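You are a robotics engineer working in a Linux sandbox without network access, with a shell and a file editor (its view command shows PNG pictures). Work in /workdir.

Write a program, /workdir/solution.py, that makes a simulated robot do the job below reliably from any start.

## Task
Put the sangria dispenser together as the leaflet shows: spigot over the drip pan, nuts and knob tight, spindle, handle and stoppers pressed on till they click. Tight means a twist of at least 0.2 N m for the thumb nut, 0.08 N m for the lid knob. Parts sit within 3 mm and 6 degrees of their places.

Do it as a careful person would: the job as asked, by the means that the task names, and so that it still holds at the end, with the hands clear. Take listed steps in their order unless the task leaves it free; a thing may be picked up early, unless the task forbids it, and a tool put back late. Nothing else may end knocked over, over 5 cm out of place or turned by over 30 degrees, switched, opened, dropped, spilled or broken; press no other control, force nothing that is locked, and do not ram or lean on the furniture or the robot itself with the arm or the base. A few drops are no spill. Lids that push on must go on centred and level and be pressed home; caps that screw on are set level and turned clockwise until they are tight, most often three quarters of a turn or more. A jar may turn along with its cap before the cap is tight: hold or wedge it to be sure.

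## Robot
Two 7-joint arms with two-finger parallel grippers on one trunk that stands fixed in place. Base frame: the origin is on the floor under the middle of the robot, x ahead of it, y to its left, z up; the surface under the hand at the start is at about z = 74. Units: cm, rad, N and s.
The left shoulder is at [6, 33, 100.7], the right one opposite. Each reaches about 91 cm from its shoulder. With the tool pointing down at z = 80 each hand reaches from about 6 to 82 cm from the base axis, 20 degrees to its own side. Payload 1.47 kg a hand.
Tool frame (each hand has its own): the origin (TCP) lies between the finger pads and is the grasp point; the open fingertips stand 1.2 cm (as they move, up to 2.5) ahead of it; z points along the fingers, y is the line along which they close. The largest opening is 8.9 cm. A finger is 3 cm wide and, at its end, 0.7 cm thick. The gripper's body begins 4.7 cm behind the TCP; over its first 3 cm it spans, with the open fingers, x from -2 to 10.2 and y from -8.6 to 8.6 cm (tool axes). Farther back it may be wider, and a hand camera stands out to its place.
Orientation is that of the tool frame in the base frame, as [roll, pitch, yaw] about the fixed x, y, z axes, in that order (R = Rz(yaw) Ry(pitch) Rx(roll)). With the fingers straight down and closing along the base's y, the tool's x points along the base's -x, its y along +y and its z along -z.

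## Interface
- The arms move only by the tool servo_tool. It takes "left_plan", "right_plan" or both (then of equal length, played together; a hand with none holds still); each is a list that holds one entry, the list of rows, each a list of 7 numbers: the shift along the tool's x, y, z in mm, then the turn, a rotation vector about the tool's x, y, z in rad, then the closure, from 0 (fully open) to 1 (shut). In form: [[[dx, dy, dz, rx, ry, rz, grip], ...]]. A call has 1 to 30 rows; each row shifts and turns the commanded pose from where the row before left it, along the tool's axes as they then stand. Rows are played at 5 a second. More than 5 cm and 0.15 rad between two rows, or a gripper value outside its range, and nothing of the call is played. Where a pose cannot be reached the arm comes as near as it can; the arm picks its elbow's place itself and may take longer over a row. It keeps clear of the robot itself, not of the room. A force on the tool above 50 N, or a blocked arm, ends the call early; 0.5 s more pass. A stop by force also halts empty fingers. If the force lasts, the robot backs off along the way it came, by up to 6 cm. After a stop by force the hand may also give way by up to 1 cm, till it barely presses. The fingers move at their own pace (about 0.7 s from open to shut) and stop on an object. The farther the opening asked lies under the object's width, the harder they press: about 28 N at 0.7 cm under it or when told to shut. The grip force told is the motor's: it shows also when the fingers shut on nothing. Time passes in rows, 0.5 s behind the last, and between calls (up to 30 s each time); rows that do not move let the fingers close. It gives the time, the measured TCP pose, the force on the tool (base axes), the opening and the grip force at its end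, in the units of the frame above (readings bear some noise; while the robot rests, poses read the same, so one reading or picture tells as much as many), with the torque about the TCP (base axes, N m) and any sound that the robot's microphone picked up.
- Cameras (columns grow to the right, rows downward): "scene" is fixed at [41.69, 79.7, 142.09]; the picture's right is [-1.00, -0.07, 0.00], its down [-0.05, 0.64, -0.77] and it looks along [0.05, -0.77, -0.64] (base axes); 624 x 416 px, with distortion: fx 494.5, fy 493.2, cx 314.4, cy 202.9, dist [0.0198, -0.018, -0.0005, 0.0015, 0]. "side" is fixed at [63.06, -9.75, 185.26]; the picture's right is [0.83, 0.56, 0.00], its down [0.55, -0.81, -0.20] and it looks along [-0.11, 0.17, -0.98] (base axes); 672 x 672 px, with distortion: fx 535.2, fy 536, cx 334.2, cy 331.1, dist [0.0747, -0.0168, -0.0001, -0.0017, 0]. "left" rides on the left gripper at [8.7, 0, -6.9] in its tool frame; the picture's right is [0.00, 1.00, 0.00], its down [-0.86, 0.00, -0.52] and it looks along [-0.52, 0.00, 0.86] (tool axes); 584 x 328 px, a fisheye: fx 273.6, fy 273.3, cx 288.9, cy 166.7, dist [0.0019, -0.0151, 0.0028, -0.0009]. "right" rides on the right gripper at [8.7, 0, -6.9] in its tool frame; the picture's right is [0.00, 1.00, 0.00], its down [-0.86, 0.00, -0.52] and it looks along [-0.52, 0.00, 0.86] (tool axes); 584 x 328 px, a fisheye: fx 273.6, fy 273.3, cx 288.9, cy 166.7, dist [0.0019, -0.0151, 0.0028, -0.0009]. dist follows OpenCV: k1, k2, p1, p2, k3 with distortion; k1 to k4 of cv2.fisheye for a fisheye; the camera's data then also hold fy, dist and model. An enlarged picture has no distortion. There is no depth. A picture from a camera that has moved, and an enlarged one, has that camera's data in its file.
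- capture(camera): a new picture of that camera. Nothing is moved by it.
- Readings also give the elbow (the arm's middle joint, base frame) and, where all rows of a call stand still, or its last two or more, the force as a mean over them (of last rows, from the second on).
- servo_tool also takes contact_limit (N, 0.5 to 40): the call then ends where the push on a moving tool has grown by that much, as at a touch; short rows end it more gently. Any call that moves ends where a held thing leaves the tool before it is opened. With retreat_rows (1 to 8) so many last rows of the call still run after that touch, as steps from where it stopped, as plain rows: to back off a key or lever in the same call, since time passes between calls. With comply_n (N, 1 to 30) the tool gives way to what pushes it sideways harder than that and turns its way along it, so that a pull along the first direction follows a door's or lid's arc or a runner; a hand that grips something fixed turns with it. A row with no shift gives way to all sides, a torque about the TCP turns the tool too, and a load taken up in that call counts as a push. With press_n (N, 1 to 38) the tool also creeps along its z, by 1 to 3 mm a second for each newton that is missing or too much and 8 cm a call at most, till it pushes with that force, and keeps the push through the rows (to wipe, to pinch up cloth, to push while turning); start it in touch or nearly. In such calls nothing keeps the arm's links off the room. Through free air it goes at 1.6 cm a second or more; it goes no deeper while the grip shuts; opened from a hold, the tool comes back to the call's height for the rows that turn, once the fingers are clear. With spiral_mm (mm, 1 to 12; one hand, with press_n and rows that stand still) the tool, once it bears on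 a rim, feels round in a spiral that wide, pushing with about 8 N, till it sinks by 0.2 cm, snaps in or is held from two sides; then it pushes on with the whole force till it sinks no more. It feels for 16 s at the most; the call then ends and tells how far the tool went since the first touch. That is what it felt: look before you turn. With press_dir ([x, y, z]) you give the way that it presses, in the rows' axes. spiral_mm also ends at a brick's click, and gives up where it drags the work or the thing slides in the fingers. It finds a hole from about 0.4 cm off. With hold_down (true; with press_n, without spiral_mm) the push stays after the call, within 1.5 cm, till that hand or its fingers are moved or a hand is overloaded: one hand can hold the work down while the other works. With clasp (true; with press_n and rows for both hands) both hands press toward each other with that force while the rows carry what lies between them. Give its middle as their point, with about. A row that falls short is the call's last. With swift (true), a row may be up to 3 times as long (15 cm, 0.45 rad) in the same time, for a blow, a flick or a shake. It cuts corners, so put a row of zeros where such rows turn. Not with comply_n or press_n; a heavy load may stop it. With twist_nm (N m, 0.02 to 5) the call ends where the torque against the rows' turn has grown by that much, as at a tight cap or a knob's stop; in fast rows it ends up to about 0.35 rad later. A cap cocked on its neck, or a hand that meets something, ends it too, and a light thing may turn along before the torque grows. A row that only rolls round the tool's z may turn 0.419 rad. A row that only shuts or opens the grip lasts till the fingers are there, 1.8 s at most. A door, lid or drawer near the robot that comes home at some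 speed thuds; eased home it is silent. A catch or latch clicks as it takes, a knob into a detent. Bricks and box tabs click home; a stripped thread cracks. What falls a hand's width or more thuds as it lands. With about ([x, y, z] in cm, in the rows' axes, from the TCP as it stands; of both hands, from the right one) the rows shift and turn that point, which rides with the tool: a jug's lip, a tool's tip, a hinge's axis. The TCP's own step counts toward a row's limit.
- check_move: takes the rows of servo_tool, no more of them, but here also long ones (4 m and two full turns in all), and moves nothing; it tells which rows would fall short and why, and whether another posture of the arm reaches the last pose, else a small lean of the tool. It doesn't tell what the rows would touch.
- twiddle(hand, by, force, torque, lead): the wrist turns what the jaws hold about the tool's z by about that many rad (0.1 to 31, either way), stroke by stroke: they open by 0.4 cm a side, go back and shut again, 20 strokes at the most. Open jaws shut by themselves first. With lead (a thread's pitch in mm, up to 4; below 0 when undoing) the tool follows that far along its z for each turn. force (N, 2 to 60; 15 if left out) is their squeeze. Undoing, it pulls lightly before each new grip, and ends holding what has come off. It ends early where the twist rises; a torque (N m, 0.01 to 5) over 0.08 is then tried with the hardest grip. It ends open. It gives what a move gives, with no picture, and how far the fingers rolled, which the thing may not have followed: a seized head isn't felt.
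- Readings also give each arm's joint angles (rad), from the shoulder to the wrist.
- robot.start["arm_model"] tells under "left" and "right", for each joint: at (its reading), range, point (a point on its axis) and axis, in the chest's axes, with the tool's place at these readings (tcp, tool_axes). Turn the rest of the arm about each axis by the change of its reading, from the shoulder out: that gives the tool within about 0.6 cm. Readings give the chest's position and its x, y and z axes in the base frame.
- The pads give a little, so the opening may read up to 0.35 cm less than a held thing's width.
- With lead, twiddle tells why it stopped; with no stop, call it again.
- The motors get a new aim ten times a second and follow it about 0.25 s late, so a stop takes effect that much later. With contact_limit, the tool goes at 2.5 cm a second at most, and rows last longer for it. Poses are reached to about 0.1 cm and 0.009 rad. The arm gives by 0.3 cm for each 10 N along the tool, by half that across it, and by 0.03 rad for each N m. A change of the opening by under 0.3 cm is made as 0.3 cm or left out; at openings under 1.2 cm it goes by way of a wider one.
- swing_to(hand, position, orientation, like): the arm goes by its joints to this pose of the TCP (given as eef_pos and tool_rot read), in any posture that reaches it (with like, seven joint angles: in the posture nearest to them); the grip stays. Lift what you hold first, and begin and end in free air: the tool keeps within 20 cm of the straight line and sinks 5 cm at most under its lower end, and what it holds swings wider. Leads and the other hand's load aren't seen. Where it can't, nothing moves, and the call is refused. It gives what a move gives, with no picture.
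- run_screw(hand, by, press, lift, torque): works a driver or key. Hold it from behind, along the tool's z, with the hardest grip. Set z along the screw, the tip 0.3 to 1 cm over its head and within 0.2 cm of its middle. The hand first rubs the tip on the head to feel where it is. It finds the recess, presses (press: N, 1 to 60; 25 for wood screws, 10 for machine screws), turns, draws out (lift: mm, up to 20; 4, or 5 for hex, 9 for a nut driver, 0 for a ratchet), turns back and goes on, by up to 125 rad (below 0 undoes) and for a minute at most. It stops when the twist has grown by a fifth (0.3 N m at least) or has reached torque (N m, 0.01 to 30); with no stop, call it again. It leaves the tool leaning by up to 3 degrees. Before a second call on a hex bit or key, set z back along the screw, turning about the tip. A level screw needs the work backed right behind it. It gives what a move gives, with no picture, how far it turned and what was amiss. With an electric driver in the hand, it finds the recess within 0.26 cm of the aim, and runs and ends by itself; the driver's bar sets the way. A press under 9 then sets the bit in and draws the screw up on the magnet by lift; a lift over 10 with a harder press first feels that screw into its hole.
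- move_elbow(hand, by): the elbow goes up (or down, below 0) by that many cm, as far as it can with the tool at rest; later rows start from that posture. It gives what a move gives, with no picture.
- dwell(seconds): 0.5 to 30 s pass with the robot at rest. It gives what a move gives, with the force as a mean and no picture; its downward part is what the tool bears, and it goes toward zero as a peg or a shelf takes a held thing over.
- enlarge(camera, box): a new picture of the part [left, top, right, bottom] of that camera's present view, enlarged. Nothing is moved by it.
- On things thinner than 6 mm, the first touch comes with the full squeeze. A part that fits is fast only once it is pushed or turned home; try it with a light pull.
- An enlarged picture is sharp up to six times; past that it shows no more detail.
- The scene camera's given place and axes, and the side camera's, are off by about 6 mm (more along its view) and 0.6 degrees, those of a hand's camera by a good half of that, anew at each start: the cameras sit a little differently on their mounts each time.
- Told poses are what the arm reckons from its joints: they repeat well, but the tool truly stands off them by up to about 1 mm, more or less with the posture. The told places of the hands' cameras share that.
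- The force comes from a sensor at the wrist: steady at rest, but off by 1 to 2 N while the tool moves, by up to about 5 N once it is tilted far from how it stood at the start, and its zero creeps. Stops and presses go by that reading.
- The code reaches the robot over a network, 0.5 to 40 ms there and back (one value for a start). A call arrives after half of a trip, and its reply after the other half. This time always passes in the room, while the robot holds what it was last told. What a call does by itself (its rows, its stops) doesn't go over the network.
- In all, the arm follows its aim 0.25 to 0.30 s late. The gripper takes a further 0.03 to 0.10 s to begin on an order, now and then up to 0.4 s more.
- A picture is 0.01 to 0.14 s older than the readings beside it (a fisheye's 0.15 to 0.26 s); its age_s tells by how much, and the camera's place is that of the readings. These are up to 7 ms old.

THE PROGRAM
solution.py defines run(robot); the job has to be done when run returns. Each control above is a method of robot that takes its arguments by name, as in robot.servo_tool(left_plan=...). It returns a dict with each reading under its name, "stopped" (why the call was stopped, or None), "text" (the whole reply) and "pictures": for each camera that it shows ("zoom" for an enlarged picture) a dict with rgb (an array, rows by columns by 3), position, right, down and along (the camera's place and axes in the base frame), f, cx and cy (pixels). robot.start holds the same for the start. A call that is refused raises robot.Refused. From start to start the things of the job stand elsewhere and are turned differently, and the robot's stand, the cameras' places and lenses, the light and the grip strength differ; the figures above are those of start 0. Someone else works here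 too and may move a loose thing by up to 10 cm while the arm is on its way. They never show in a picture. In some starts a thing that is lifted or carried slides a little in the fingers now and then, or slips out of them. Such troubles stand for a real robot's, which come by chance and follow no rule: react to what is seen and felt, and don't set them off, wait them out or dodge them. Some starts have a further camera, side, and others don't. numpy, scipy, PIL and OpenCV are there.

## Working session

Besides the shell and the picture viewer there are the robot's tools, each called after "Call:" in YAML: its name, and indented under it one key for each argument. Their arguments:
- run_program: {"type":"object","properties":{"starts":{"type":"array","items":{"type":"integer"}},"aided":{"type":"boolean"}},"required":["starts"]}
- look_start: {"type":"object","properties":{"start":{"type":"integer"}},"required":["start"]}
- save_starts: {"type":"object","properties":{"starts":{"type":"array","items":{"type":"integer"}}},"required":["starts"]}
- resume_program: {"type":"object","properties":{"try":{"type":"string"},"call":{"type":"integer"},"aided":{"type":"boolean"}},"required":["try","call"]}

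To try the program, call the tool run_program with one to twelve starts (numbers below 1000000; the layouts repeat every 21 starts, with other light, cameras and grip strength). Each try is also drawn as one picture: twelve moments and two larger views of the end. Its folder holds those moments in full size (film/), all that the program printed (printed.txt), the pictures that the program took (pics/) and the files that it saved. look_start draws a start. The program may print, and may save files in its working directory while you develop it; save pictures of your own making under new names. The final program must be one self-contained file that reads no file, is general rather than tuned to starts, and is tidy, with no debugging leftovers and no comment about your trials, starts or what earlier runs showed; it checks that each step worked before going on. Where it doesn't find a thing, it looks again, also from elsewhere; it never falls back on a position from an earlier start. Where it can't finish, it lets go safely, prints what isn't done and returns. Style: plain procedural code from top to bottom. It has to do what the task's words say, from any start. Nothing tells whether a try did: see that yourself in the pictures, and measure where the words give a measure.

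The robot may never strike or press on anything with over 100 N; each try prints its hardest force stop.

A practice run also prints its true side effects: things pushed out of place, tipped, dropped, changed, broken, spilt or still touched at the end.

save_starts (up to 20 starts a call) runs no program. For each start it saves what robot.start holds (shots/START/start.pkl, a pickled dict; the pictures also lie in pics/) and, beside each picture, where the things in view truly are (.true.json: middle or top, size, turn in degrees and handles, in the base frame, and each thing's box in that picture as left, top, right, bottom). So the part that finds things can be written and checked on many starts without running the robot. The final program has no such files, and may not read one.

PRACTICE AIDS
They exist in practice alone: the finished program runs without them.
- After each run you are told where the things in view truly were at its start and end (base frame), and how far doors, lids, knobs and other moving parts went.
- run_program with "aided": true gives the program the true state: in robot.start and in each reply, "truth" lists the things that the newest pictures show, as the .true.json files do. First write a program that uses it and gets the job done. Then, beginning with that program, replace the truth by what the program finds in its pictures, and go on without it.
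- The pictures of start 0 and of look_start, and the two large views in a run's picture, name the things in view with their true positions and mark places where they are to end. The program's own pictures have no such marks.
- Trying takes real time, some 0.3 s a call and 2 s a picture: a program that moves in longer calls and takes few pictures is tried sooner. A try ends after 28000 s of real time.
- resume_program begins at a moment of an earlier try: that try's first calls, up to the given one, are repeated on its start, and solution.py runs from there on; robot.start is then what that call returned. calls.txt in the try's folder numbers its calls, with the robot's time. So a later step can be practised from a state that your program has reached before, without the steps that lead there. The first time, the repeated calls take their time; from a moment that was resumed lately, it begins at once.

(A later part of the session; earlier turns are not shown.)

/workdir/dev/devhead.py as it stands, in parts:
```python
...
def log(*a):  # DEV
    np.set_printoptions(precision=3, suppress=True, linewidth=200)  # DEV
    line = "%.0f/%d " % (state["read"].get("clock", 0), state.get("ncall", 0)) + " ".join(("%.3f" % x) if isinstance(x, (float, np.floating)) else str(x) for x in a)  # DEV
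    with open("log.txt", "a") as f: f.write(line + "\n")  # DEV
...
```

View /workdir/tmp/a.png

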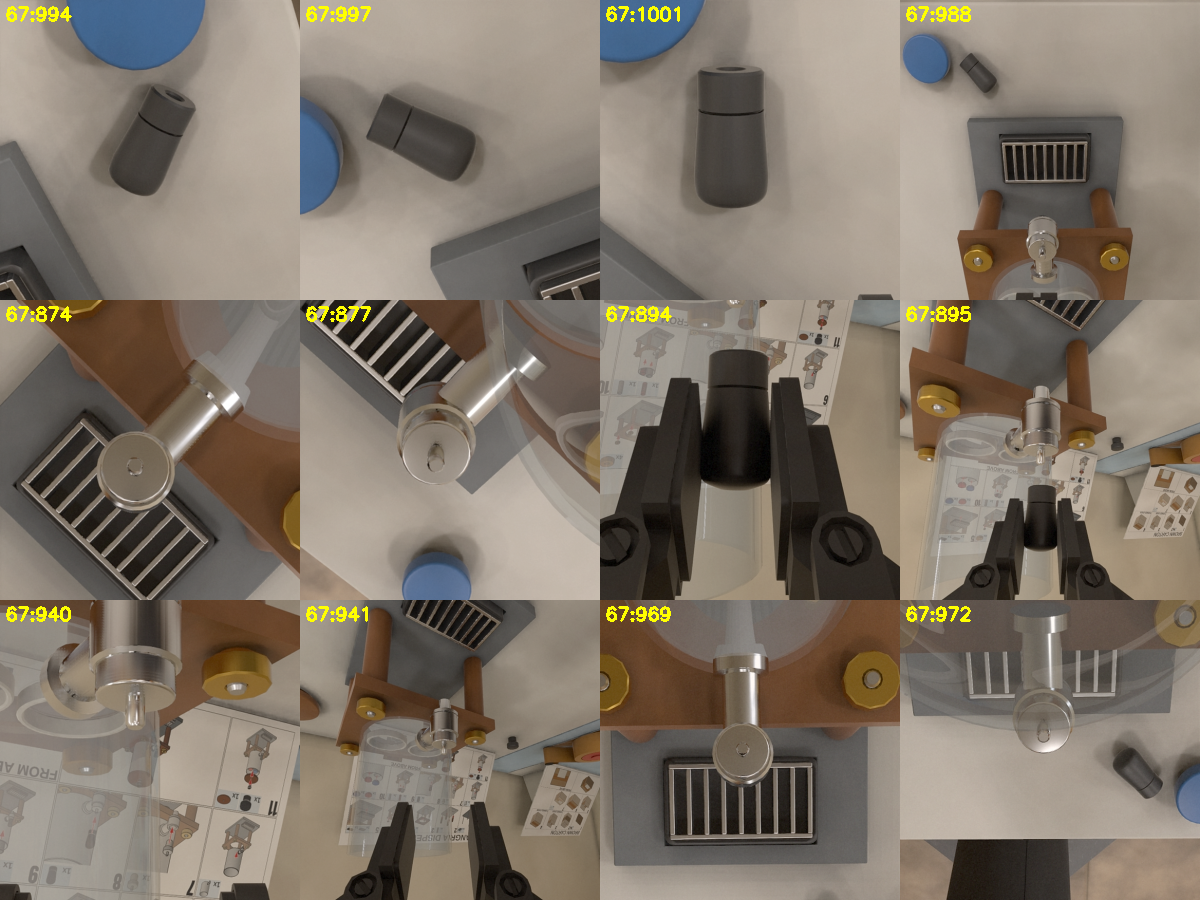

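```bash
cd /workdir; cat src/h_plan.py; awk '$1>=997 && $1<=1010' runs/029_start67/trace.txt | cut -c1-220
```

```text
# ---------------------------------------------------------------- planning grasps

def grip(low, width, lean, x=0.0, y=0.0, headings=(0,), spare=2.0, cost=0.0):
    """Where fingers take an upright part: how low their tips go, how far the tool may lean, how much wider they come.

    With little to spare, one finger is in a slot.
    """
    return [dict(at=(x, y, low), heading=heading, width=width, lean=lean, spare=spare, cost=cost, slot=spare < 1, play=0.4)
            for heading in headings]


ACROSS = (np.pi / 2, -np.pi / 2)
GRIPS = {
    "base": grip(1.35, 1.3, 0.2, x=11.6, headings=ACROSS),
    "leg": grip(6.2, 2.6, 1.1),
    "shelf": grip(0.25, 3.05, 0.3, x=6.95, headings=ACROSS),
    "nut": grip(0.35, 2.75, 0.9),
    "grate": grip(0.85, 4.8, 0.1, headings=ACROSS[:1]) + grip(0.25, 4.8, 0.9, headings=ACROSS[:1])
    + grip(0.25, 4.8, 1.1, y=-2.8, headings=ACROSS[:1], cost=1),
    "grate for the seated pan": grip(0.8, 3.6, 0.25, y=3.15, headings=(0, np.pi), spare=0.9),
    "pan": grip(0.3, 5.6, 0.9, headings=ACROSS[:1]),
    "pan with grate": grip(0.3, 5.6, 0.7, headings=ACROSS[:1])
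    + grip(1.15, 3.85, 0.0, y=3.29, headings=(0, np.pi), spare=0.9, cost=1)
    + grip(1.1, 3.85, 0.25, y=3.29, headings=(0, np.pi), spare=0.9, cost=2),
    "jar": [one for a in np.arange(16) * np.pi / 8
            for one in grip(12.6, 0.6, 0.4, 5.9 * np.cos(a), 5.9 * np.sin(a), a + np.array(ACROSS), spare=2.4)],
    "spindle": grip(1.85, 2.4, 0.3),
    "handle": grip(1.7, 1.95, 0.6),
    "ice tube": grip(10.95, 4.4, 0.7) + grip(8.5, 4.4, 1.2),
    "basket": grip(10.95, 4.4, 0.7) + grip(8.5, 4.4, 1.2),
    "blue stopper": grip(0.95, 4.4, 0.9),
    "red stopper": grip(0.95, 4.4, 0.9),
    "knob": grip(1.5, 3.15, 0.9),
    "lid": grip(1.95, 0.8, 1.0),
    "lid with knob": grip(3.3, 3.15, 0.9),
}
BACK = 8.0  # how far from a grasp the tool stops to look, and withdraws to


def fingertips(point, heading, lean, width, corner):
    """The tool's pose with its fingertips at a point, which lies so far along their edge."""
    return frame(point) @ pointing(heading, lean) @ frame((-corner, 0, -tip(width)))


def reaching(one, lean):
    """The tool's pose with the lowest corner of its fingertips as deep as a grip asks, and near its point."""
    corner = 0 if one["slot"] else -np.clip(3 * lean, -1, 1)
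    return fingertips(one["at"] + UP * (1.5 - abs(corner)) * abs(np.sin(lean)), one["heading"], lean, one["width"], corner)


def tumbled(part):
    """Whether a part lies neither upright nor as it usually does."""
    return all(abs(part["pose"][2, 2] - rest[2, 2]) > 0.3 for rest in (STANDING, rests_of(part["kind"])[0]))


def grasps(part):
    """The ways to take a part as it lies, each with the tool's pose in the part's frame."""
    name, found = " with ".join(member["kind"] for member in family(part)), []
    if name == "grate" and named("pan")[0]["on"]:
        name = "grate for the seated pan"
    for one in GRIPS.get(name, GRIPS[part["kind"]]):
        if part["pose"][2, 2] > 0.9:
            leans = [lean for lean in (0, 0.08, 0.16, 0.25, 0.35, 0.45, 0.6, 0.75, 0.9, 1.0, 1.1, 1.2) if lean <= one["lean"]]
            for lean in sorted({*leans, *np.negative(leans)}):
                found.append(dict(one, pose=reaching(one, lean), cost=one["cost"] + abs(lean) * (1 + 0.3 * (lean < 0))))
        elif part["pose"][2, 2] < -0.9:
            turned = dict(one, at=(0, 0, max(0.25, length_of(name) - 3.3)))
            for lean in (0, 0.3, -0.3, 0.55, -0.55, 0.7, -0.7, 0.85, -0.85, 1.0, -1.0):
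                found.append(dict(one, pose=inverted(length_of(name)) @ reaching(turned, lean), cost=abs(abs(lean) - 0.8)))
        else:
            point = np.maximum(one["at"], [0, 0, 0.8])
            height = apply(part["pose"], point)[2] - lowest([part])
            for tilt in np.arange(-0.9, 1.1, 0.15):
                for side in (1, -1):
                    lean = side * (incline(part["pose"]) - tilt)
                    corner = side * np.sign(tilt) * np.clip(1.5 - (height - 0.25) / max(abs(np.sin(tilt)), 0.01), 0, 1.2)
                    for corner, extra in [(corner, 0)] + [(-0.9 * side, 0.2)] * int(tilt < 0.35):
                        pose = fingertips(point, one["heading"], lean, one["width"], corner)
                        found.append(dict(one, pose=pose, cost=0.5 * (tilt ** 2 + lean ** 2) + extra))
    return found


def symmetries(part, pose):
    """The turns about a part's axis that leave it the same. On its side, those that keep the jaws level."""
    count = KINDS[part["kind"]]["fold"] or 24
    if abs(pose[2, 2]) < 0.9:
        return np.array([spin(np.arctan2(pose[2, 1], pose[2, 0]) + angle) for angle in (0, np.pi)])
    return np.array([spin(2 * np.pi * i / count) for i in range(count)])


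def askew_grasps(part):
    """Ways to take a lying part from any side. They only do to lay it down elsewhere."""
    middle, points, found = extent(part)[0], part_points([part]), []
    for heading in np.arange(24) * np.pi / 12:
        local = apply(inverse(frame(middle) @ pointing(heading, 0)), points)
        width = np.ceil(4 * np.abs(local[np.abs(local[:, 0]) < 1.5, 1]).max(initial=0.5)) / 2
        one = grip(lowest([part]) + 0.35, width, 0.9, *middle[:2], [heading])[0]
        for lean in (0, 0.3, -0.3, 0.6, -0.6, 0.9, -0.9) if width + one["spare"] < OPEN else ():
            pose = inverse(part["pose"] @ symmetries(part, part["pose"])[0]) @ reaching(one, lean)
            found.append(dict(one, pose=pose, cost=2 + 0.3 * width + abs(lean), play=width - 0.7))
    return found


def rate(hand, ways, widths, solids, own=(), other_arm=None):
    """The cost of each of many ways (rows of tool poses), and the posture in which it begins.

    The fingers have to keep clear of the solids at all widths, and the rest of the arm of those of own as well.
    """
    cost, first = np.full(len(ways), np.inf), np.zeros((len(ways), 7))
    wrists = apply(ways, [0, 0, -24.7]) - state[hand]["points"][0]
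    index = np.flatnonzero((np.linalg.norm(wrists, axis=-1).max(1) < 72.5) & (ways[..., 2, 2].max(1) < -0.3))
    if other_arm is None:
        other_arm = whole_arm(other(hand), state[other(hand)]["home"])
    fingers = placed_balls(ways[index], np.vstack([finger_balls(width) for width in widths]))
    fingers = gap(fingers, solids[1:]).min(1) * ((fingers[..., 2] - fingers[..., 3]).min((1, 2)) > TABLE + 0.12)
    index, fingers = index[fingers > 0.08], fingers[fingers > 0.08]
    body = placed_balls(ways[index], body_balls(max(widths)))
    body = np.minimum(gap(body, solids), np.minimum(gap(body, own) + 1, gap_between(body, other_arm))).min(1)
    index, extra = index[body > 0.2], (0.15 / (fingers + 0.1) + 0.3 / (np.abs(body) + 0.1))[body > 0.2]
    joints, least = None, np.ones(len(index))
    for k in range(ways.shape[1]):
        joints, room = solve(hand, ways[index, k], joints)
        arm = arm_balls(hand, joints)
        fits = (room > 0.08) & (np.abs(joints[:, 6]) < 2.85)
        fits &= np.minimum(gap(arm, solids), gap_between(arm, other_arm)) > 0
        if k == 0:
            first[index] = joints
        index, extra, joints, least = index[fits], extra[fits], joints[fits], np.minimum(least, room)[fits]
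    cost[index] = extra + 0.06 / least + 0.04 * np.abs(first[index, 6])
    return cost, first


def rate_grasps(hand, options, ways_of, spare, solids, own_of):
    """For each grasp, the best of its ways: (cost, index, first posture)."""
    best = [None] * len(options)
    openings = [(one["width"], min(one["width"] + spare(one), OPEN)) for one in options]
    for widths in set(openings):
        chosen = [i for i, pair in enumerate(openings) if pair == widths]
        ways = np.array([ways_of(options[i]) for i in chosen])
        cost, joints = rate(hand, ways.reshape(-1, *ways.shape[2:]), widths, solids, own_of)
        for i, costs, postures in zip(chosen, cost.reshape(len(chosen), -1), joints.reshape(len(chosen), -1, 7)):
            best[i] = costs.min(), costs.argmin(), postures[costs.argmin()]
    return best


def picks(hand, part, options):
    """For each grasp, the best way to take a part off the table with it."""
    turns = part["pose"] @ symmetries(part, part["pose"])

    def ways_of(one):
        tools = turns @ one["pose"]
        return np.stack([backed(tools, by) for by in (BACK, 4, 2, 0)] + [shifted(tools, 4 * UP)], 1)

    return rate_grasps(hand, options, ways_of, lambda one: one["spare"], obstacles(*family(part)), solids_of([part]))


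def goal_pose(goal):
    return goal["on"]["pose"] @ goal["at"] if goal["on"] else goal["at"]


def way_down(hand, goal, tilt, heights):
    """A part's poses at some heights above a goal. High up, its top may be tilted toward the shoulder."""
    seat = goal_pose(goal) @ goal["slant"]
    axis = np.cross(UP, unit((state[hand]["points"][0] - seat[:3, 3]) * [1, 1, 0]))
    return np.array([frame(seat[:3, 3] + height * UP, axis * tilt * np.clip((height - 4) / 12, 0, 1))
                     @ shifted(seat, -seat[:3, 3]) for height in heights])


def places(hand, part, options, goal, tilt=0.0):
    """For each grasp, the best way to put a part in its place with it."""
    down = way_down(hand, goal, tilt, np.linspace(goal["lift"], goal["short"], 2 + int(goal["lift"] / 2.5)))
    turns = symmetries(part, down[-1])
    sweep = [down[-1] @ spin(-angle) for angle in (0.5, 1.0, 1.5, 2.0) if goal["twist"]]

    def ways_of(one):
        tools = np.array([*down, *sweep]) @ (turns @ one["pose"])[:, None]
        tools = np.concatenate([tools, *[backed(tools[:, -1:], by) for by in (2, 4, BACK)]], 1)
        return shifted(tools, 1000 * UP * (-tools[:, -1:, 2, 2:3] < np.cos(goal["lean"] + 0.03)))

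    return rate_grasps(hand, options, ways_of, lambda one: 0.8, obstacles(*family(part)), [])


def cheapest(jobs):
    return min((job for job in jobs if job and np.isfinite(job["cost"])), key=lambda job: job["cost"], default=None)


def placing(hand, part, options, goal):
    """For each grasp, the best way to put a part in its place with it. Ways like one that failed come later."""
    ways = [[dict(cost=cost + tilt, tilt=tilt, above=joints, turn=symmetries(part, goal_pose(goal))[turn])
             for cost, turn, joints in places(hand, part, options, goal, tilt)]
            for tilt in ((0.0, 0.2, 0.4) if goal["lift"] > 15 else (0.0,))]
    ways = [min(tilted, key=lambda way: way["cost"]) for tilted in zip(*ways)]
    for way in ways:
        way["cost"] += sum(job["hand"] == hand and np.abs(job["above"] - way["above"]).max() < 0.3 for job in goal["failed"])
    return ways


def plan(part, goal=None):
    """The best way to take a part and put it in its place in one go, or None. With no goal, just to take it."""
    options, jobs = grasps(part), []
    if part["awkward"] and abs(part["pose"][2, 2]) < 0.9 and not (goal and (goal["on"] or goal["at"][2, 2] > 0.9)):
        options += askew_grasps(part)
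    for hand in HANDS:
        useful = [(one, pick) for one, pick in zip(options, picks(hand, part, options)) if np.isfinite(pick[0])]
        ways = placing(hand, part, [one for one, _ in useful], goal) if goal else [dict(cost=0, turn=np.eye(4))] * len(useful)
        for (one, (cost, turn, joints)), way in zip(useful, ways):
            turn = symmetries(part, part["pose"])[turn]
            jobs.append(dict(one | way, part=part, goal=goal, hand=hand, joints=joints, pose=turn @ one["pose"],
                             turn=way["turn"] @ inverse(turn), cost=cost + one["cost"] + way["cost"]))
    return cheapest(jobs)


def new_goal(kind, on, at, entry=0.0, lift=None, short=0.0, lean=1.2, force=5.0, twist=0.0, turns=0.0, click=0.0,
             slant=STANDING):
    """A place for a kind of part, on another part or on the table.

    The part comes down from lift above its place, first meets the other one at entry, and is let down to within
    short of it with force. The tool leans by lean at the most. From there the part is screwed till the twist
    is reached, or pressed with up to click N. With a slant, it comes down in that pose and is tucked in.
    """
    return dict(kind=kind, on=on, at=at, entry=entry, lift=lift or entry + 2.3, short=short, lean=lean, force=force,
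                twist=twist, turns=turns, click=click, slant=slant, turned=0.0, heard=0, part=None, done=False, tries=0,
                failed=[])


def narrow(goal):
    return goal["force"] < 4


def tucked(goal):
    return goal["slant"][2, 2] < 1


def free_spots(radius, solids):
    """Places on the table with room for a part and the fingers, the handiest first."""
    x0, x1, y0, y1 = table_area()
    grid = np.dstack(np.meshgrid(np.arange(x0 + radius + 2.5, x1, 2.0), np.arange(y0 + radius + 2.5, y1 - radius - 2.5, 2.0)))
    grid = at_height(grid.reshape(-1, 2), TABLE + 1)
    room = np.min([distance(grid + z * UP, solids, 30.0) + z / 3 for z in (0, 3, 12)], axis=0) - radius
    reach = np.array([np.linalg.norm((grid - state[hand]["points"][0])[:, :2], axis=1) for hand in HANDS])
    cost = 6 / np.clip(room, 0.1, 8) + np.maximum(reach.max(0) - 60, 0) / 15 + np.abs(reach.min(0) - 42).clip(8) / 10
    cost += ramp(np.min(np.abs(grid[:, [0, 1, 1]] - [x0, y0, y1]), axis=1), 18, 4)
    spots = []
    for i in np.argsort(cost):
        if room[i] > 1.5 and reach[:, i].min() < 72 and all(np.linalg.norm(grid[i, :2] - spot) > 6 for spot in spots):
            spots.append(grid[i, :2])
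    return spots[:14]


def table_goals(part):
    """Ways to set a part down on the table, the handiest first. A tumbled one may be laid on its side on its way up."""
    shape, area = KINDS[part["kind"]], table_area()
    solids = [(pose, [*solid[:7], 0, 0]) for pose, solid in obstacles(*family(part))[1:] + state["reserved"]]
    points = apply(inverse(part["pose"]), part_points([part]))
    spots = free_spots(max(np.ptp(points[:, :2], axis=0).min() / 2, 2.0), solids)
    rests = rests_of(part["kind"])[:1] + [lying(length_of(part["kind"]), shape["solids"][-1][4])] * int(tumbled(part))
    for rest in [rest for rest in rests if abs(incline(rest) - incline(part["pose"])) < 2.2]:
        span = 2 * np.pi / (shape["fold"] or 1) if shape["fold"] or abs(rest[2, 2]) < 0.9 else 0.1
        for pose in [frame((*spot, TABLE), (0, 0, yaw)) @ rest for spot in spots for yaw in np.arange(0, span, np.pi / 4)]:
            placed = apply(pose, points)
            inside = (placed[:, :2] > area[0::2] + 1).all() and (placed[:, :2] < area[1::2] - 1).all()
            if inside and distance(placed, solids).min() > 1.2:
                yield new_goal(part["kind"], None, pose, lift=3.0, short=0.8 * tumbled(part))


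def plan_move_aside(part, then):
    """A way to set a part down on the table at a place from which then finds a good plan, or None."""
    pose, found = part["pose"], []
    for goal in table_goals(part):
        move_part(part, goal["at"])
        onward = then()
        move_part(part, pose)
        first = onward and plan(part, goal)
        if first:
            unusual = abs(goal["at"][2, 2] - rests_of(part["kind"])[0][2, 2])
            found.append(dict(first, cost=first["cost"] + 2 * onward["cost"] + 10 * unusual))
        if len(found) == 5:
            break
    return cheapest(found)
997 1696.2 enlar l 0 {'box': [239, 62, 339, 162]} e[34.0, -10.6, 95.33] t[3.142, 0.098, 2.752] w[0.4, 0.1, -0.9] t[-0.01, 0.02, 0.01] w0.0 | 
998 1700.6 servo l 1  e[34.0, -10.6, 95.34] t[3.142, 0.098, 2.752] w[0.3, 0.1, -1.0] t[-0.02, 0.02, 0.02] w4.0 | 
999 1702.3 swing l 0  e[37.09, -10.39, 85.29] t[-3.138, -0.147, -2.401] w[0.5, 0.4, -0.7] t[-0.09, 0.05, 0.01] w4.0 | 
1000 1703.3 dwell 
1001 1703.3 enlar l 0 {'box': [232, 91, 346, 205]} e[37.07, -10.4, 85.33] t[-3.138, -0.147, -2.405] w[0.6, 0.4, -0.8] t[-0.08, 0.07, 0.01] w4.0 | 
1002 1709.2 servo l 14 {'contact_limit': 4} e[32.14, -15.23, 89.03] t[3.136, -0.153, -2.403] w[0.6, 0.6, -0.5] t[-0.09, 0.09, 0.02] w4.0 | 
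1003 1710.0 servo l 1  e[32.0, -15.19, 89.03] t[3.136, -0.153, -2.403] w[0.6, 0.5, -0.9] t[-0.09, 0.09, 0.02] w4.0 | 
1004 1710.7 servo l 1  e[32.11, -15.13, 89.03] t[3.136, -0.153, -2.403] w[0.6, 0.8, -0.6] t[-0.12, 0.08, 0.02] w4.0 | 
1005 1711.4 servo l 1  e[32.09, -15.14, 89.03] t[3.136, -0.153, -2.403] w[0.6, 0.4, -0.5] t[-0.07, 0.09, 0.01] w4.0 | 
1006 1713.0 servo l 5 {'contact_limit': 4} e[31.95, -15.35, 87.66] t[3.136, -0.153, -2.403] w[0.8, 0.4, -0.6] t[-0.08, 0.11, 0.0] w4.0 | 
1007 1714.1 servo l 1  e[31.94, -15.35, 87.66] t[3.136, -0.153, -2.403] w[0.6, 0.6, -0.3] t[-0.1, 0.07, 0.01] w0.0 | 
1008 1715.3 servo l 1  e[31.95, -15.35, 87.66] t[3.136, -0.153, -2.403] w[0.6, 0.3, -0.5] t[-0.05, 0.08, 0.01] w4.0 | 
1009 1716.4 servo l 2  e[32.77, -14.49, 95.62] t[-3.141, -0.154, -2.412] w[0.6, 0.5, -0.6] t[-0.08, 0.08, 0.01] w4.0 | 
1010 1718.4 swing l 0  e[39.86, -2.57, 110.7] t[3.142, -0.45, -1.96] w[0.7, 0.3, -0.8] t[-0.08, 0.09, -0.03] w4.0 | 
```

```bash
cd /workdir; cat src/e_hand.py src/f_move.py
```

```text
# ---------------------------------------------------------------- the robot's shape

CAMERA = frame((8.72, 0, -6.91), (0, -0.543, 0)) @ spin(np.pi / 2)


def tip(width):
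    """How far the fingertips stand ahead of the TCP at an opening."""
    return np.sqrt(5.5 ** 2 - (width / 2 - 0.9) ** 2) - 3.0


def finger_solids(tool, width):
    end = tip(width)
    return [(tool, shape) for side in (-1, 1) for shape in (
        slab(end - 3.9, end + 0.05, 1.6, 0.4, y=side * (width / 2 + 0.42)),
        slab(end - 7, end - 0.8, 1.1, 0.8, y=side * (width / 2 + 0.85)),
        slab(end - 9, end - 3.8, 1.2, 2.0, y=side * (width / 2 + 2.2)))]


def finger_balls(width):
    """Balls (x, y, z, radius) that fill the fingers, in the tool's frame."""
    y, z = width / 2, tip(width)
    one = [(x, y + 0.35, z - 0.35, 0.35) for x in (-1.15, -0.4, 0.4, 1.15)]
    one += [(x, y + out, z, 0) for x in (-1.5, 1.5) for out in (0, 0.7)]
    one += [(x, y + 0.65, z - back, 0.65) for x in (-0.85, 0.85) for back in (1.4, 2.4, 3.4)]
    return np.vstack([one, np.multiply(one, [1, -1, 1, 1])])


def body_balls(width):
    """Balls that fill the knuckles, the gripper's body and its camera."""
    y, z = width / 2, tip(width)
    one = [(x, y + 0.8, z - 4.4, 0.7) for x in (-0.7, 0.7)]
    one += list(np.linspace((0, y + 1.3, z - 4.7, 0.75), (0, 4.6 + 0.35 * width, -4.3 - 0.029 * width ** 2, 1.0), 4))
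    one += [(x, side, -5.4, 0.8) for x in (-1.3, 2.1) for side in (1.5, 4.2)]
    one += [(0.4, 3.2, -7.6, 2.5), (0, 1.8, -11, 3.5), (-4.7, 0.9, -8.8, 1.1)]
    middle = [(0.4, 0, -7.2, 2.6), (0, 0, -15, 4.3), (0, 0, -19.5, 4.8), (0, 0, -24.7, 5.5), (-4, 0, -10.8, 2.2),
              (9.4, 0, -8.1, 2.5), (6.5, 0, -10.2, 1.6), (4.2, 0, -11.8, 1.6)]
    return np.vstack([one, np.multiply(one, [1, -1, 1, 1]), middle])


def placed_balls(poses, balls):
    centres = apply(poses, balls[:, :3])
    return np.concatenate([centres, np.broadcast_to(balls[:, 3:], (*centres.shape[:-1], 1))], -1)


def arm_balls(hand, joints):
    """Balls around the forearm and the elbow, in the base frame, wide enough for the elbow's own sway."""
    arm = state[hand]
    back = unit(arm["axes"][4] * ((arm["points"][3] - arm["points"][4]) @ arm["axes"][4]))
    balls = [(*(arm["points"][4] + length * back), 6.5 + length / 12) for length in (0, 7, 14, 21, 28)]
    return placed_balls(links(hand, joints)[0][..., 3, :, :], np.array(balls + [(*arm["points"][3], 10)]))


def shoulder_balls(hand, joints):
    """Balls around an arm's column and upper arm."""
    shoulder, elbow = state[hand]["points"][0], arm_balls(hand, joints)[-1, :3]
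    return at_height(np.vstack([np.linspace(shoulder - 20 * UP, shoulder, 3), np.linspace(shoulder, elbow, 4)]), 11)


def part_points(parts):
    """Points all over some parts, in the base frame."""
    points = []
    for pose, shape in solids_of(parts):
        low, high = rims(shape)
        for share in np.linspace(0, 1, 2 + int((shape[3] - shape[2]) / 2.5)):
            loop = low + share * (high - low)
            points.append(apply(pose, along(np.vstack([loop, loop[:1]]), min(2, shape[4] + 0.3))[0]))
    return np.vstack(points)


def lowest(parts):
    return part_points(parts)[:, 2].min()


def gap(balls, solids, within=3.0):
    """For each set of balls, how far it keeps from the solids, up to within."""
    if not balls.size:
        return np.zeros(balls.shape[:-2])
    reach = within + balls[..., 3].max()
    return np.minimum((distance(balls[..., :3], solids, reach) - balls[..., 3]).min(-1), within)


def gap_between(balls, others):
    """For each set of balls, how far it keeps from other balls."""
    apart = cdist(balls[..., :3].reshape(-1, 3), others[:, :3]) - others[:, 3]
    return (apart.min(1).reshape(balls.shape[:-1]) - balls[..., 3]).min(-1)


# ---------------------------------------------------------------- moving and looking

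def call(name, **arguments):
    """Makes a call and keeps its readings. A held part goes along with its hand."""
    reply = getattr(state["robot"], name)(**arguments)
    state["read"].update(reply, pictures=reply.get("pictures", {}))
    state["heard"] += reply["text"].count("heard: snap") + reply["text"].count("heard: click")
    trace(name, arguments, reply)  # DEV
    for hand in HANDS:
        held = state[hand]["held"]
        if held:
            move_part(held["part"], tool_pose(hand) @ held["pose"])
            if reading(hand, "width") < max(0.5 * held["width"], held["width"] - 0.8):
                held["width"], held["part"]["lost"] = 0.0, True
                raise Trouble(f"the {held['part']['kind']} slipped out of the fingers")
    return reply


def reading(hand, name):
    return np.array(state["read"][f"{hand}_{name}"], float)


def tool_pose(hand):
    return frame(reading(hand, "eef_pos"), Rotation.from_euler("xyz", reading(hand, "tool_rot")).as_rotvec())


def other(hand):
    return HANDS[hand == "left"]


def family(part):
    """A part and all that is mounted on it."""
    return [part] + [member for child in state["parts"] if child["on"] is part for member in family(child)]


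def without(parts, left_out):
    return [part for part in parts if not any(part is one for one in left_out)]


def move_part(part, pose):
    change = pose @ inverse(part["pose"])
    for member in family(part):
        member["pose"] = change @ member["pose"]


def carried(hand):
    return family(state[hand]["held"]["part"]) if state[hand]["held"] else []


def known_parts(*left_out):
    return without([part for part in state["parts"] if not part["lost"]], left_out)


def obstacles(*left_out):
    return state["room"] + solids_of(known_parts(*left_out))


def robot_balls(hand, joints, width):
    tools = links(hand, joints)[1]
    return np.concatenate([placed_balls(tools, np.vstack([finger_balls(width), body_balls(width)])),
                           arm_balls(hand, joints)], -2)


def whole_arm(hand, joints):
    """Balls around all of an arm and the trunk, as the other arm has to keep clear of them."""
    trunk = [(0, 0, z, 8) for z in range(90, 150, 10)]
    return np.vstack([robot_balls(hand, joints, reading(hand, "width")) + [0, 0, 0, 1], shoulder_balls(hand, joints), trunk])


def load_balls(hand):
    """Points on what a hand carries, in the tool's frame."""
    points = apply(inverse(tool_pose(hand)), part_points(carried(hand))) if carried(hand) else np.zeros((0, 3))
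    return at_height(points, 0)


def clearance(hand, joints, other_arm):
    """How far an arm and its load keep from everything else, in each of many postures."""
    balls = np.concatenate([robot_balls(hand, joints, reading(hand, "width")),
                            placed_balls(links(hand, joints)[1], load_balls(hand))], 1)
    return np.minimum(gap(balls, obstacles(*carried(hand))), gap_between(balls, other_arm))


def swing(hand, goal):
    """Goes straight to a posture, in as many swings as keep the tool near their chords."""
    start = reading(hand, "joint angles")
    ends = links(hand, np.linspace(start, goal, 3))[1][:, :3, 3]
    sag = ends[:, 2].min() < ends[::2, 2].min() - 3
    for joints in np.linspace(start, goal, 2 + int(sag or np.linalg.norm(ends[1] - ends[::2].mean(0)) > 14))[1:]:
        tool = links(hand, joints)[1]
        try:
            reply = call("swing_to", hand=hand, position=tool[:3, 3].tolist(), like=joints.tolist(),
                         orientation=Rotation.from_matrix(tool[:3, :3]).as_euler("xyz").tolist())
        except state["robot"].Refused:
            log("swing refused", hand, start, joints)  # DEV
            move(hand, *links(hand, np.linspace(reading(hand, "joint angles"), joints, 12))[1][1:])
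            continue
        if reply["stopped"]:
            raise Trouble(f"a swing was stopped: {reply['stopped']}")


def detours(hand, end):
    """Postures above and behind one end of a way."""
    tool = links(hand, end)[1]
    inward = unit((state[hand]["points"][0] - tool[:3, 3]) * [1, 1, 0])
    aside = np.cross(UP, inward)
    shifts = [high * UP + way for high in (3, 8, 15, 24) for way in (0, 6 * inward, -6 * inward, 6 * aside, -6 * aside)]
    joints, room = solve(hand, [backed(tool, 6)] + [shifted(tool, by) for by in shifts], end)
    raised = [end + by * np.array([0, -1, 0, 0, 0, 1, 0]) for by in (0.1, 0.25, 0.5)]
    return [*joints[room > 0.03], *raised, np.r_[end[0], state[hand]["home"][1:6], end[6]]]


def route(hand, goal):
    """The quickest clear way to a posture: straight, or by way of raised postures. None if there is none."""
    start = reading(hand, "joint angles")
    other_arm = whole_arm(other(hand), reading(other(hand), "joint angles"))
    stops = np.array([start, goal, state[hand]["home"], *detours(hand, start), *detours(hand, goal)])
    room = clearance(hand, stops, other_arm)
    stops = np.vstack([stops[:2], stops[2:][room[2:] > min(room[:2].min(), 1)]])
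    margins = {}

    def margin(a, b):
        """The share of the wanted clearance that a swing keeps. Near the way's ends less is wanted."""
        if (a, b) not in margins:
            steps = np.linspace(stops[a], stops[b], 3 + int(np.abs(stops[a] - stops[b]).max() / 0.025))
            tools = links(hand, steps)[1][:, :3, 3]
            wanted, allowed = np.full(len(steps), 2.5), np.zeros(len(steps))
            for end in (0, 1):
                apart = np.linalg.norm(tools - links(hand, stops[end])[1][:3, 3], axis=1)
                wanted = np.minimum(wanted, np.clip(room[end] - 0.2, 0.05, 1.5) + 0.15 * apart)
                allowed = np.minimum(allowed, room[end] - 0.3 + 0.15 * apart if end in (a, b) else 0)
            margins[a, b] = ((clearance(hand, steps, other_arm) - allowed) / wanted).min()
        return margins[a, b]

    for share in (1, 0.6, 0.3):
        times = 0.7 + cdist(stops, stops, "chebyshev")
        while (before := dijkstra(times, indices=0, return_predecessors=True)[1])[1] >= 0:
            way = [1]
            while way[0]:
                way.insert(0, before[way[0]])
            swings = sorted(sorted(pair) for pair in zip(way, way[1:]))
            blocked = next((pair for pair in swings if margin(*pair) < share), None)
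            if blocked is None:
                return stops[way[1:]]
            times[blocked, blocked[::-1]] = np.inf
    return None


def travel(hand, goal, alone=True):
    """Takes an arm through free air to a posture, the other arm out of its way first."""
    if alone:
        park(other(hand))
    if np.abs(goal - reading(hand, "joint angles")).max() < 0.01:
        return
    stops = route(hand, goal)
    if stops is None:
        raise Trouble(f"the {hand} arm has no clear way")
    for joints in stops:
        swing(hand, joints)


def park(hand):
    if np.linalg.norm((tool_pose(hand) - links(hand, state[hand]["home"])[1])[:3, 3]) > 2:
        travel(hand, state[hand]["home"], alone=False)


def play(hand, rows, **options):
    """Plays rows on one hand. Only a stop that the options ask for is no trouble."""
    for first in range(0, len(rows), 30):
        plan = [[*map(float, row), state[hand]["grip"]] for row in rows[first:first + 30]]
        reply = call("servo_tool", **{hand + "_plan": [plan]}, **options)
        if reply["stopped"] and not options:
            raise Trouble(f"a move was stopped: {reply['stopped']}")
        if reply["stopped"]:
            break
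    return reply


def move(hand, *poses, step=4.0, turn=0.14, may_fall_short=False, **options):
    """Takes the tool through some poses on straight lines. Tells whether a touch or a twist ended it."""
    rows, last = [], tool_pose(hand)
    for pose in poses:
        change = inverse(last) @ pose
        shift, swivel = change[:3, 3], rotvec(change)
        count = int(max(np.linalg.norm(shift) / step, np.linalg.norm(swivel) / turn)) + 1
        rows += [np.r_[10 * shift @ frame(turn=swivel * i / count)[:3, :3], swivel] / count for i in range(count)]
        last = pose
    stopped = play(hand, rows, **options)["stopped"]
    if not (stopped or options or may_fall_short) and np.linalg.norm((tool_pose(hand) - last)[:3, 3]) > 1:
        raise Trouble(f"the {hand} arm fell short")
    return bool(stopped)


def centre(hand, point, target):
    """Shifts the tool, without turning it, till a point of its frame is at a target."""
    for gain in (1, 0.7, 0.6):
        miss = target - apply(tool_pose(hand), point)
        if np.linalg.norm(miss * [1, 1, 0.5]) < 0.05:
            break
        move(hand, shifted(tool_pose(hand), gain * miss))


def set_opening(hand, width):
    state[hand]["grip"] = float(np.clip(1 - width / OPEN, 0, 1))
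    call("servo_tool", **{hand + "_plan": [[[0, 0, 0, 0, 0, 0, state[hand]["grip"]]]]})


def snap(hand, box):
    view = make_view(hand, call("enlarge", camera=hand, box=[int(edge) for edge in box])["pictures"]["zoom"])
    view["blinds"] = finger_solids(tool_pose(hand), reading(hand, "width"))
    return view


def look(hand, point, radius):
    """An enlarged view of what lies around a point, from where the hand is."""
    if "zoom" not in state["read"].get("pictures", ()):
        call("dwell", seconds=0.5)
    lens = state[hand]["lens"]
    local = apply(inverse(tool_pose(hand) @ CAMERA), point)
    pixel = [lens["cx"], lens["cy"]] + lens["f"] * np.arccos(unit(local)[2]) * unit(local[:2])
    half = int(np.clip(lens["f"] * np.arctan(radius / np.linalg.norm(local)), 50, 150))
    pixel = np.clip(np.rint(pixel), half, np.array(lens["rgb"].shape[1::-1]) - half)
    return snap(hand, np.r_[pixel - half, pixel + half])


def viewpoints(hand, point, far, seen):
    """Postures that have a point in clear sight from so far away, best first, with their costs and tool poses."""
    leans = np.repeat([-0.1, 0.2, 0.45, 0.7, 0.95, 1.2], 16)
    tools = np.array([pointing(i * np.pi / 8, lean) for i, lean in enumerate(leans)])
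    sight = (tools @ CAMERA @ frame(turn=(0.2, 0, 0)))[:, :3, 2]
    tools = shifted(tools, point - far * sight - (tools @ CAMERA)[:, :3, 3])
    joints, room = solve(hand, tools)
    solids = solids_of(known_parts(*seen, *carried(hand)))
    rays = point - sight[:, None] * np.linspace(3, far, 30)[:, None]
    cost = np.arccos(-sight[:, 2]) + 0.08 * np.abs(joints - reading(hand, "joint angles")).max(1)
    cost += 2 * (1 - distance(rays, solids, 2.0).min(1) / 2)
    cost += 2 * ramp(apply(tools, [0, 0, -24.7])[:, 0], 15, 0)
    fits = (room > 0.1) & (clearance(hand, joints, whole_arm(other(hand), state[other(hand)]["home"])) > 2.5)
    return [(cost[i], hand, joints[i], tools[i]) for i in np.argsort(cost) if fits[i]]


def look_around(point, radius, count, hands=HANDS, seen=(), unlike=()):
    """Views of a place from several sides."""
    far = np.clip(18 + 2 * radius, 24, 45)
    options = [option for hand in hands for option in viewpoints(hand, point, far, seen)]
    views = []
    for _ in range(min(count, len(options))):
        taken = [unit(camera(view)[:3, 3] - point) for view in [*unlike, *views]]
        costs = [cost + sum(3 * max(0, 0.6 - np.linalg.norm(unit((tool @ CAMERA)[:3, 3] - point) - way)) for way in taken)
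                 + 0.5 * (bool(views) and hand != views[-1]["hand"]) for cost, hand, _, tool in options]
        _, hand, joints, _ = options.pop(int(np.argmin(costs)))
        travel(hand, joints)
        views.append(look(hand, point, radius))
    return views
```

```bash
cd /workdir; cat > tmp/s1.py <<'E'
import re,glob,sys,numpy as np,collections
D=collections.defaultdict(list)
for f in sorted(glob.glob('runs/02[569]_start*/log.txt')):
    kind=None;first=False
    for l in open(f):
        t=l.split()
        if len(t)<2: continue
        if t[1]=='JOB': kind=l.split('JOB ')[1].split(' ->')[0];first=True
        if t[1]=='slid' and first:
            v=[float(x) for x in re.findall(r'-?\d+\.\d*',l.split('slid')[1].split('sight')[0])];D[kind].append((f[5:17],*v));first=False
for k,v in D.items():
    z=np.array([x[3] for x in v]);xy=np.array([np.hypot(x[1],x[2]) for x in v])
    print(k,len(v),'z pct',np.round(np.percentile(z,[0,5,25,50,75,95,100]),2),'xy',np.round(np.percentile(xy,[50,95,100]),2))
print([(x[0],x[3]) for x in D['jar']])
E
python tmp/s1.py; grep -h calib runs/029_start*/log.txt | cut -c1-170 | head -8
```

```text
handle 38 z pct [-0.78 -0.48 -0.27 -0.09  0.02  0.23  0.51] xy [0.06 0.12 0.19]
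leg 135 z pct [-2.42 -0.45 -0.17 -0.05  0.04  0.12  0.38] xy [0.07 0.18 0.28]
shelf 33 z pct [-0.61 -0.3   0.01  0.05  0.08  0.17  0.18] xy [0.05 0.15 0.17]
nut 165 z pct [-0.38 -0.09 -0.    0.04  0.09  0.16  0.39] xy [0.06 0.16 0.25]
grate 42 z pct [-0.2  -0.12 -0.03  0.01  0.08  0.17  0.21] xy [0.07 0.15 0.28]
pan 39 z pct [-0.4  -0.3  -0.13 -0.04  0.03  0.2   0.22] xy [0.15 0.31 0.35]
jar 34 z pct [-2.02 -0.54 -0.1  -0.    0.09  0.48  0.67] xy [0.08 0.29 0.41]
spindle 49 z pct [-1.   -0.63 -0.15 -0.04  0.07  0.18  0.44] xy [0.06 0.15 0.18]
ice tube 33 z pct [-0.35 -0.16 -0.06  0.    0.15  0.26  0.4 ] xy [0.05 0.15 0.18]
basket 36 z pct [-0.34 -0.31 -0.04  0.05  0.16  0.29  0.32] xy [0.06 0.15 0.22]
blue stopper 35 z pct [-0.23 -0.16 -0.03  0.06  0.11  0.23  0.26] xy [0.06 0.19 0.2 ]
red stopper 32 z pct [-0.14 -0.1  -0.04  0.05  0.12  0.28  0.37] xy [0.06 0.13 0.23]
lid 58 z pct [-0.64 -0.39 -0.15 -0.08 -0.03  0.03  0.12] xy [0.05 0.12 0.17]
knob 38 z pct [-0.33 -0.16 -0.1  -0.03  0.    0.09  0.12] xy [0.07 0.15 0.23]
[('025_start41/', 0.133), ('025_start42/', 0.213), ('025_start43/', -0.002), ('025_start45/', -0.105), ('025_start46/', 0.022), ('025_start47/', -0.093), ('025_start48/', 0.006), ('025_start49/', 0.037), ('025_start50/', 0.093), ('026_start51/', 0.038), ('026_start52/', 0.074), ('026_start53/', -0.033), ('026_start54/', -0.027), ('026_start55/', -0.01), ('026_start56/', 0.3), ('026_start57/', 0.057), ('026_start58/', -0.042), ('026_start59/', 0.019), ('026_start60/', -0.15), ('026_start65/', -0.014), ('029_start67/', 0.667), ('029_start67/', 0.646), ('029_start67/', 0.383), ('029_start68/', -0.006), ('029_start69/', -0.174), ('029_start70/', -0.192), ('029_start71/', -0.549), ('029_start72/', -0.195), ('029_start73/', -0.271), ('029_start74/', 0.0), ('029_start75/',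 0.157), ('029_start76/', 0.195), ('029_start77/', -0.54), ('029_start78/', -2.021)]
46/29 calib left [52.639 -4.697 73.932] -3.113 [ 0.357  0.393  0.039  0.009  0.    -0.002]
64/43 calib right [53.044 -5.129 73.932] -3.118 [-0.204  0.253 -0.094  0.004  0.004  0.001]
44/29 calib left [ 52.026 -12.955  73.925] -3.055 [-0.184  0.135 -1.276 -0.001  0.008  0.   ]
62/43 calib right [ 52.039 -12.993  73.944] -3.053 [ 0.115  0.144  0.591  0.002 -0.003 -0.   ]
47/29 calib left [56.002  2.399 73.916] -3.127 [-0.409 -0.183 -0.019  0.001  0.003  0.   ]
67/43 calib right [56.041  2.327 73.916] -3.128 [-0.005 -0.039 -0.198 -0.003 -0.001  0.002]
48/29 calib left [57.764  0.993 73.92 ] -3.140 [-0.097 -0.081  0.059  0.003  0.003 -0.002]
67/43 calib right [57.856  0.91  73.974] -3.141 [ 0.338 -0.186  0.244 -0.004  0.008 -0.001]
```

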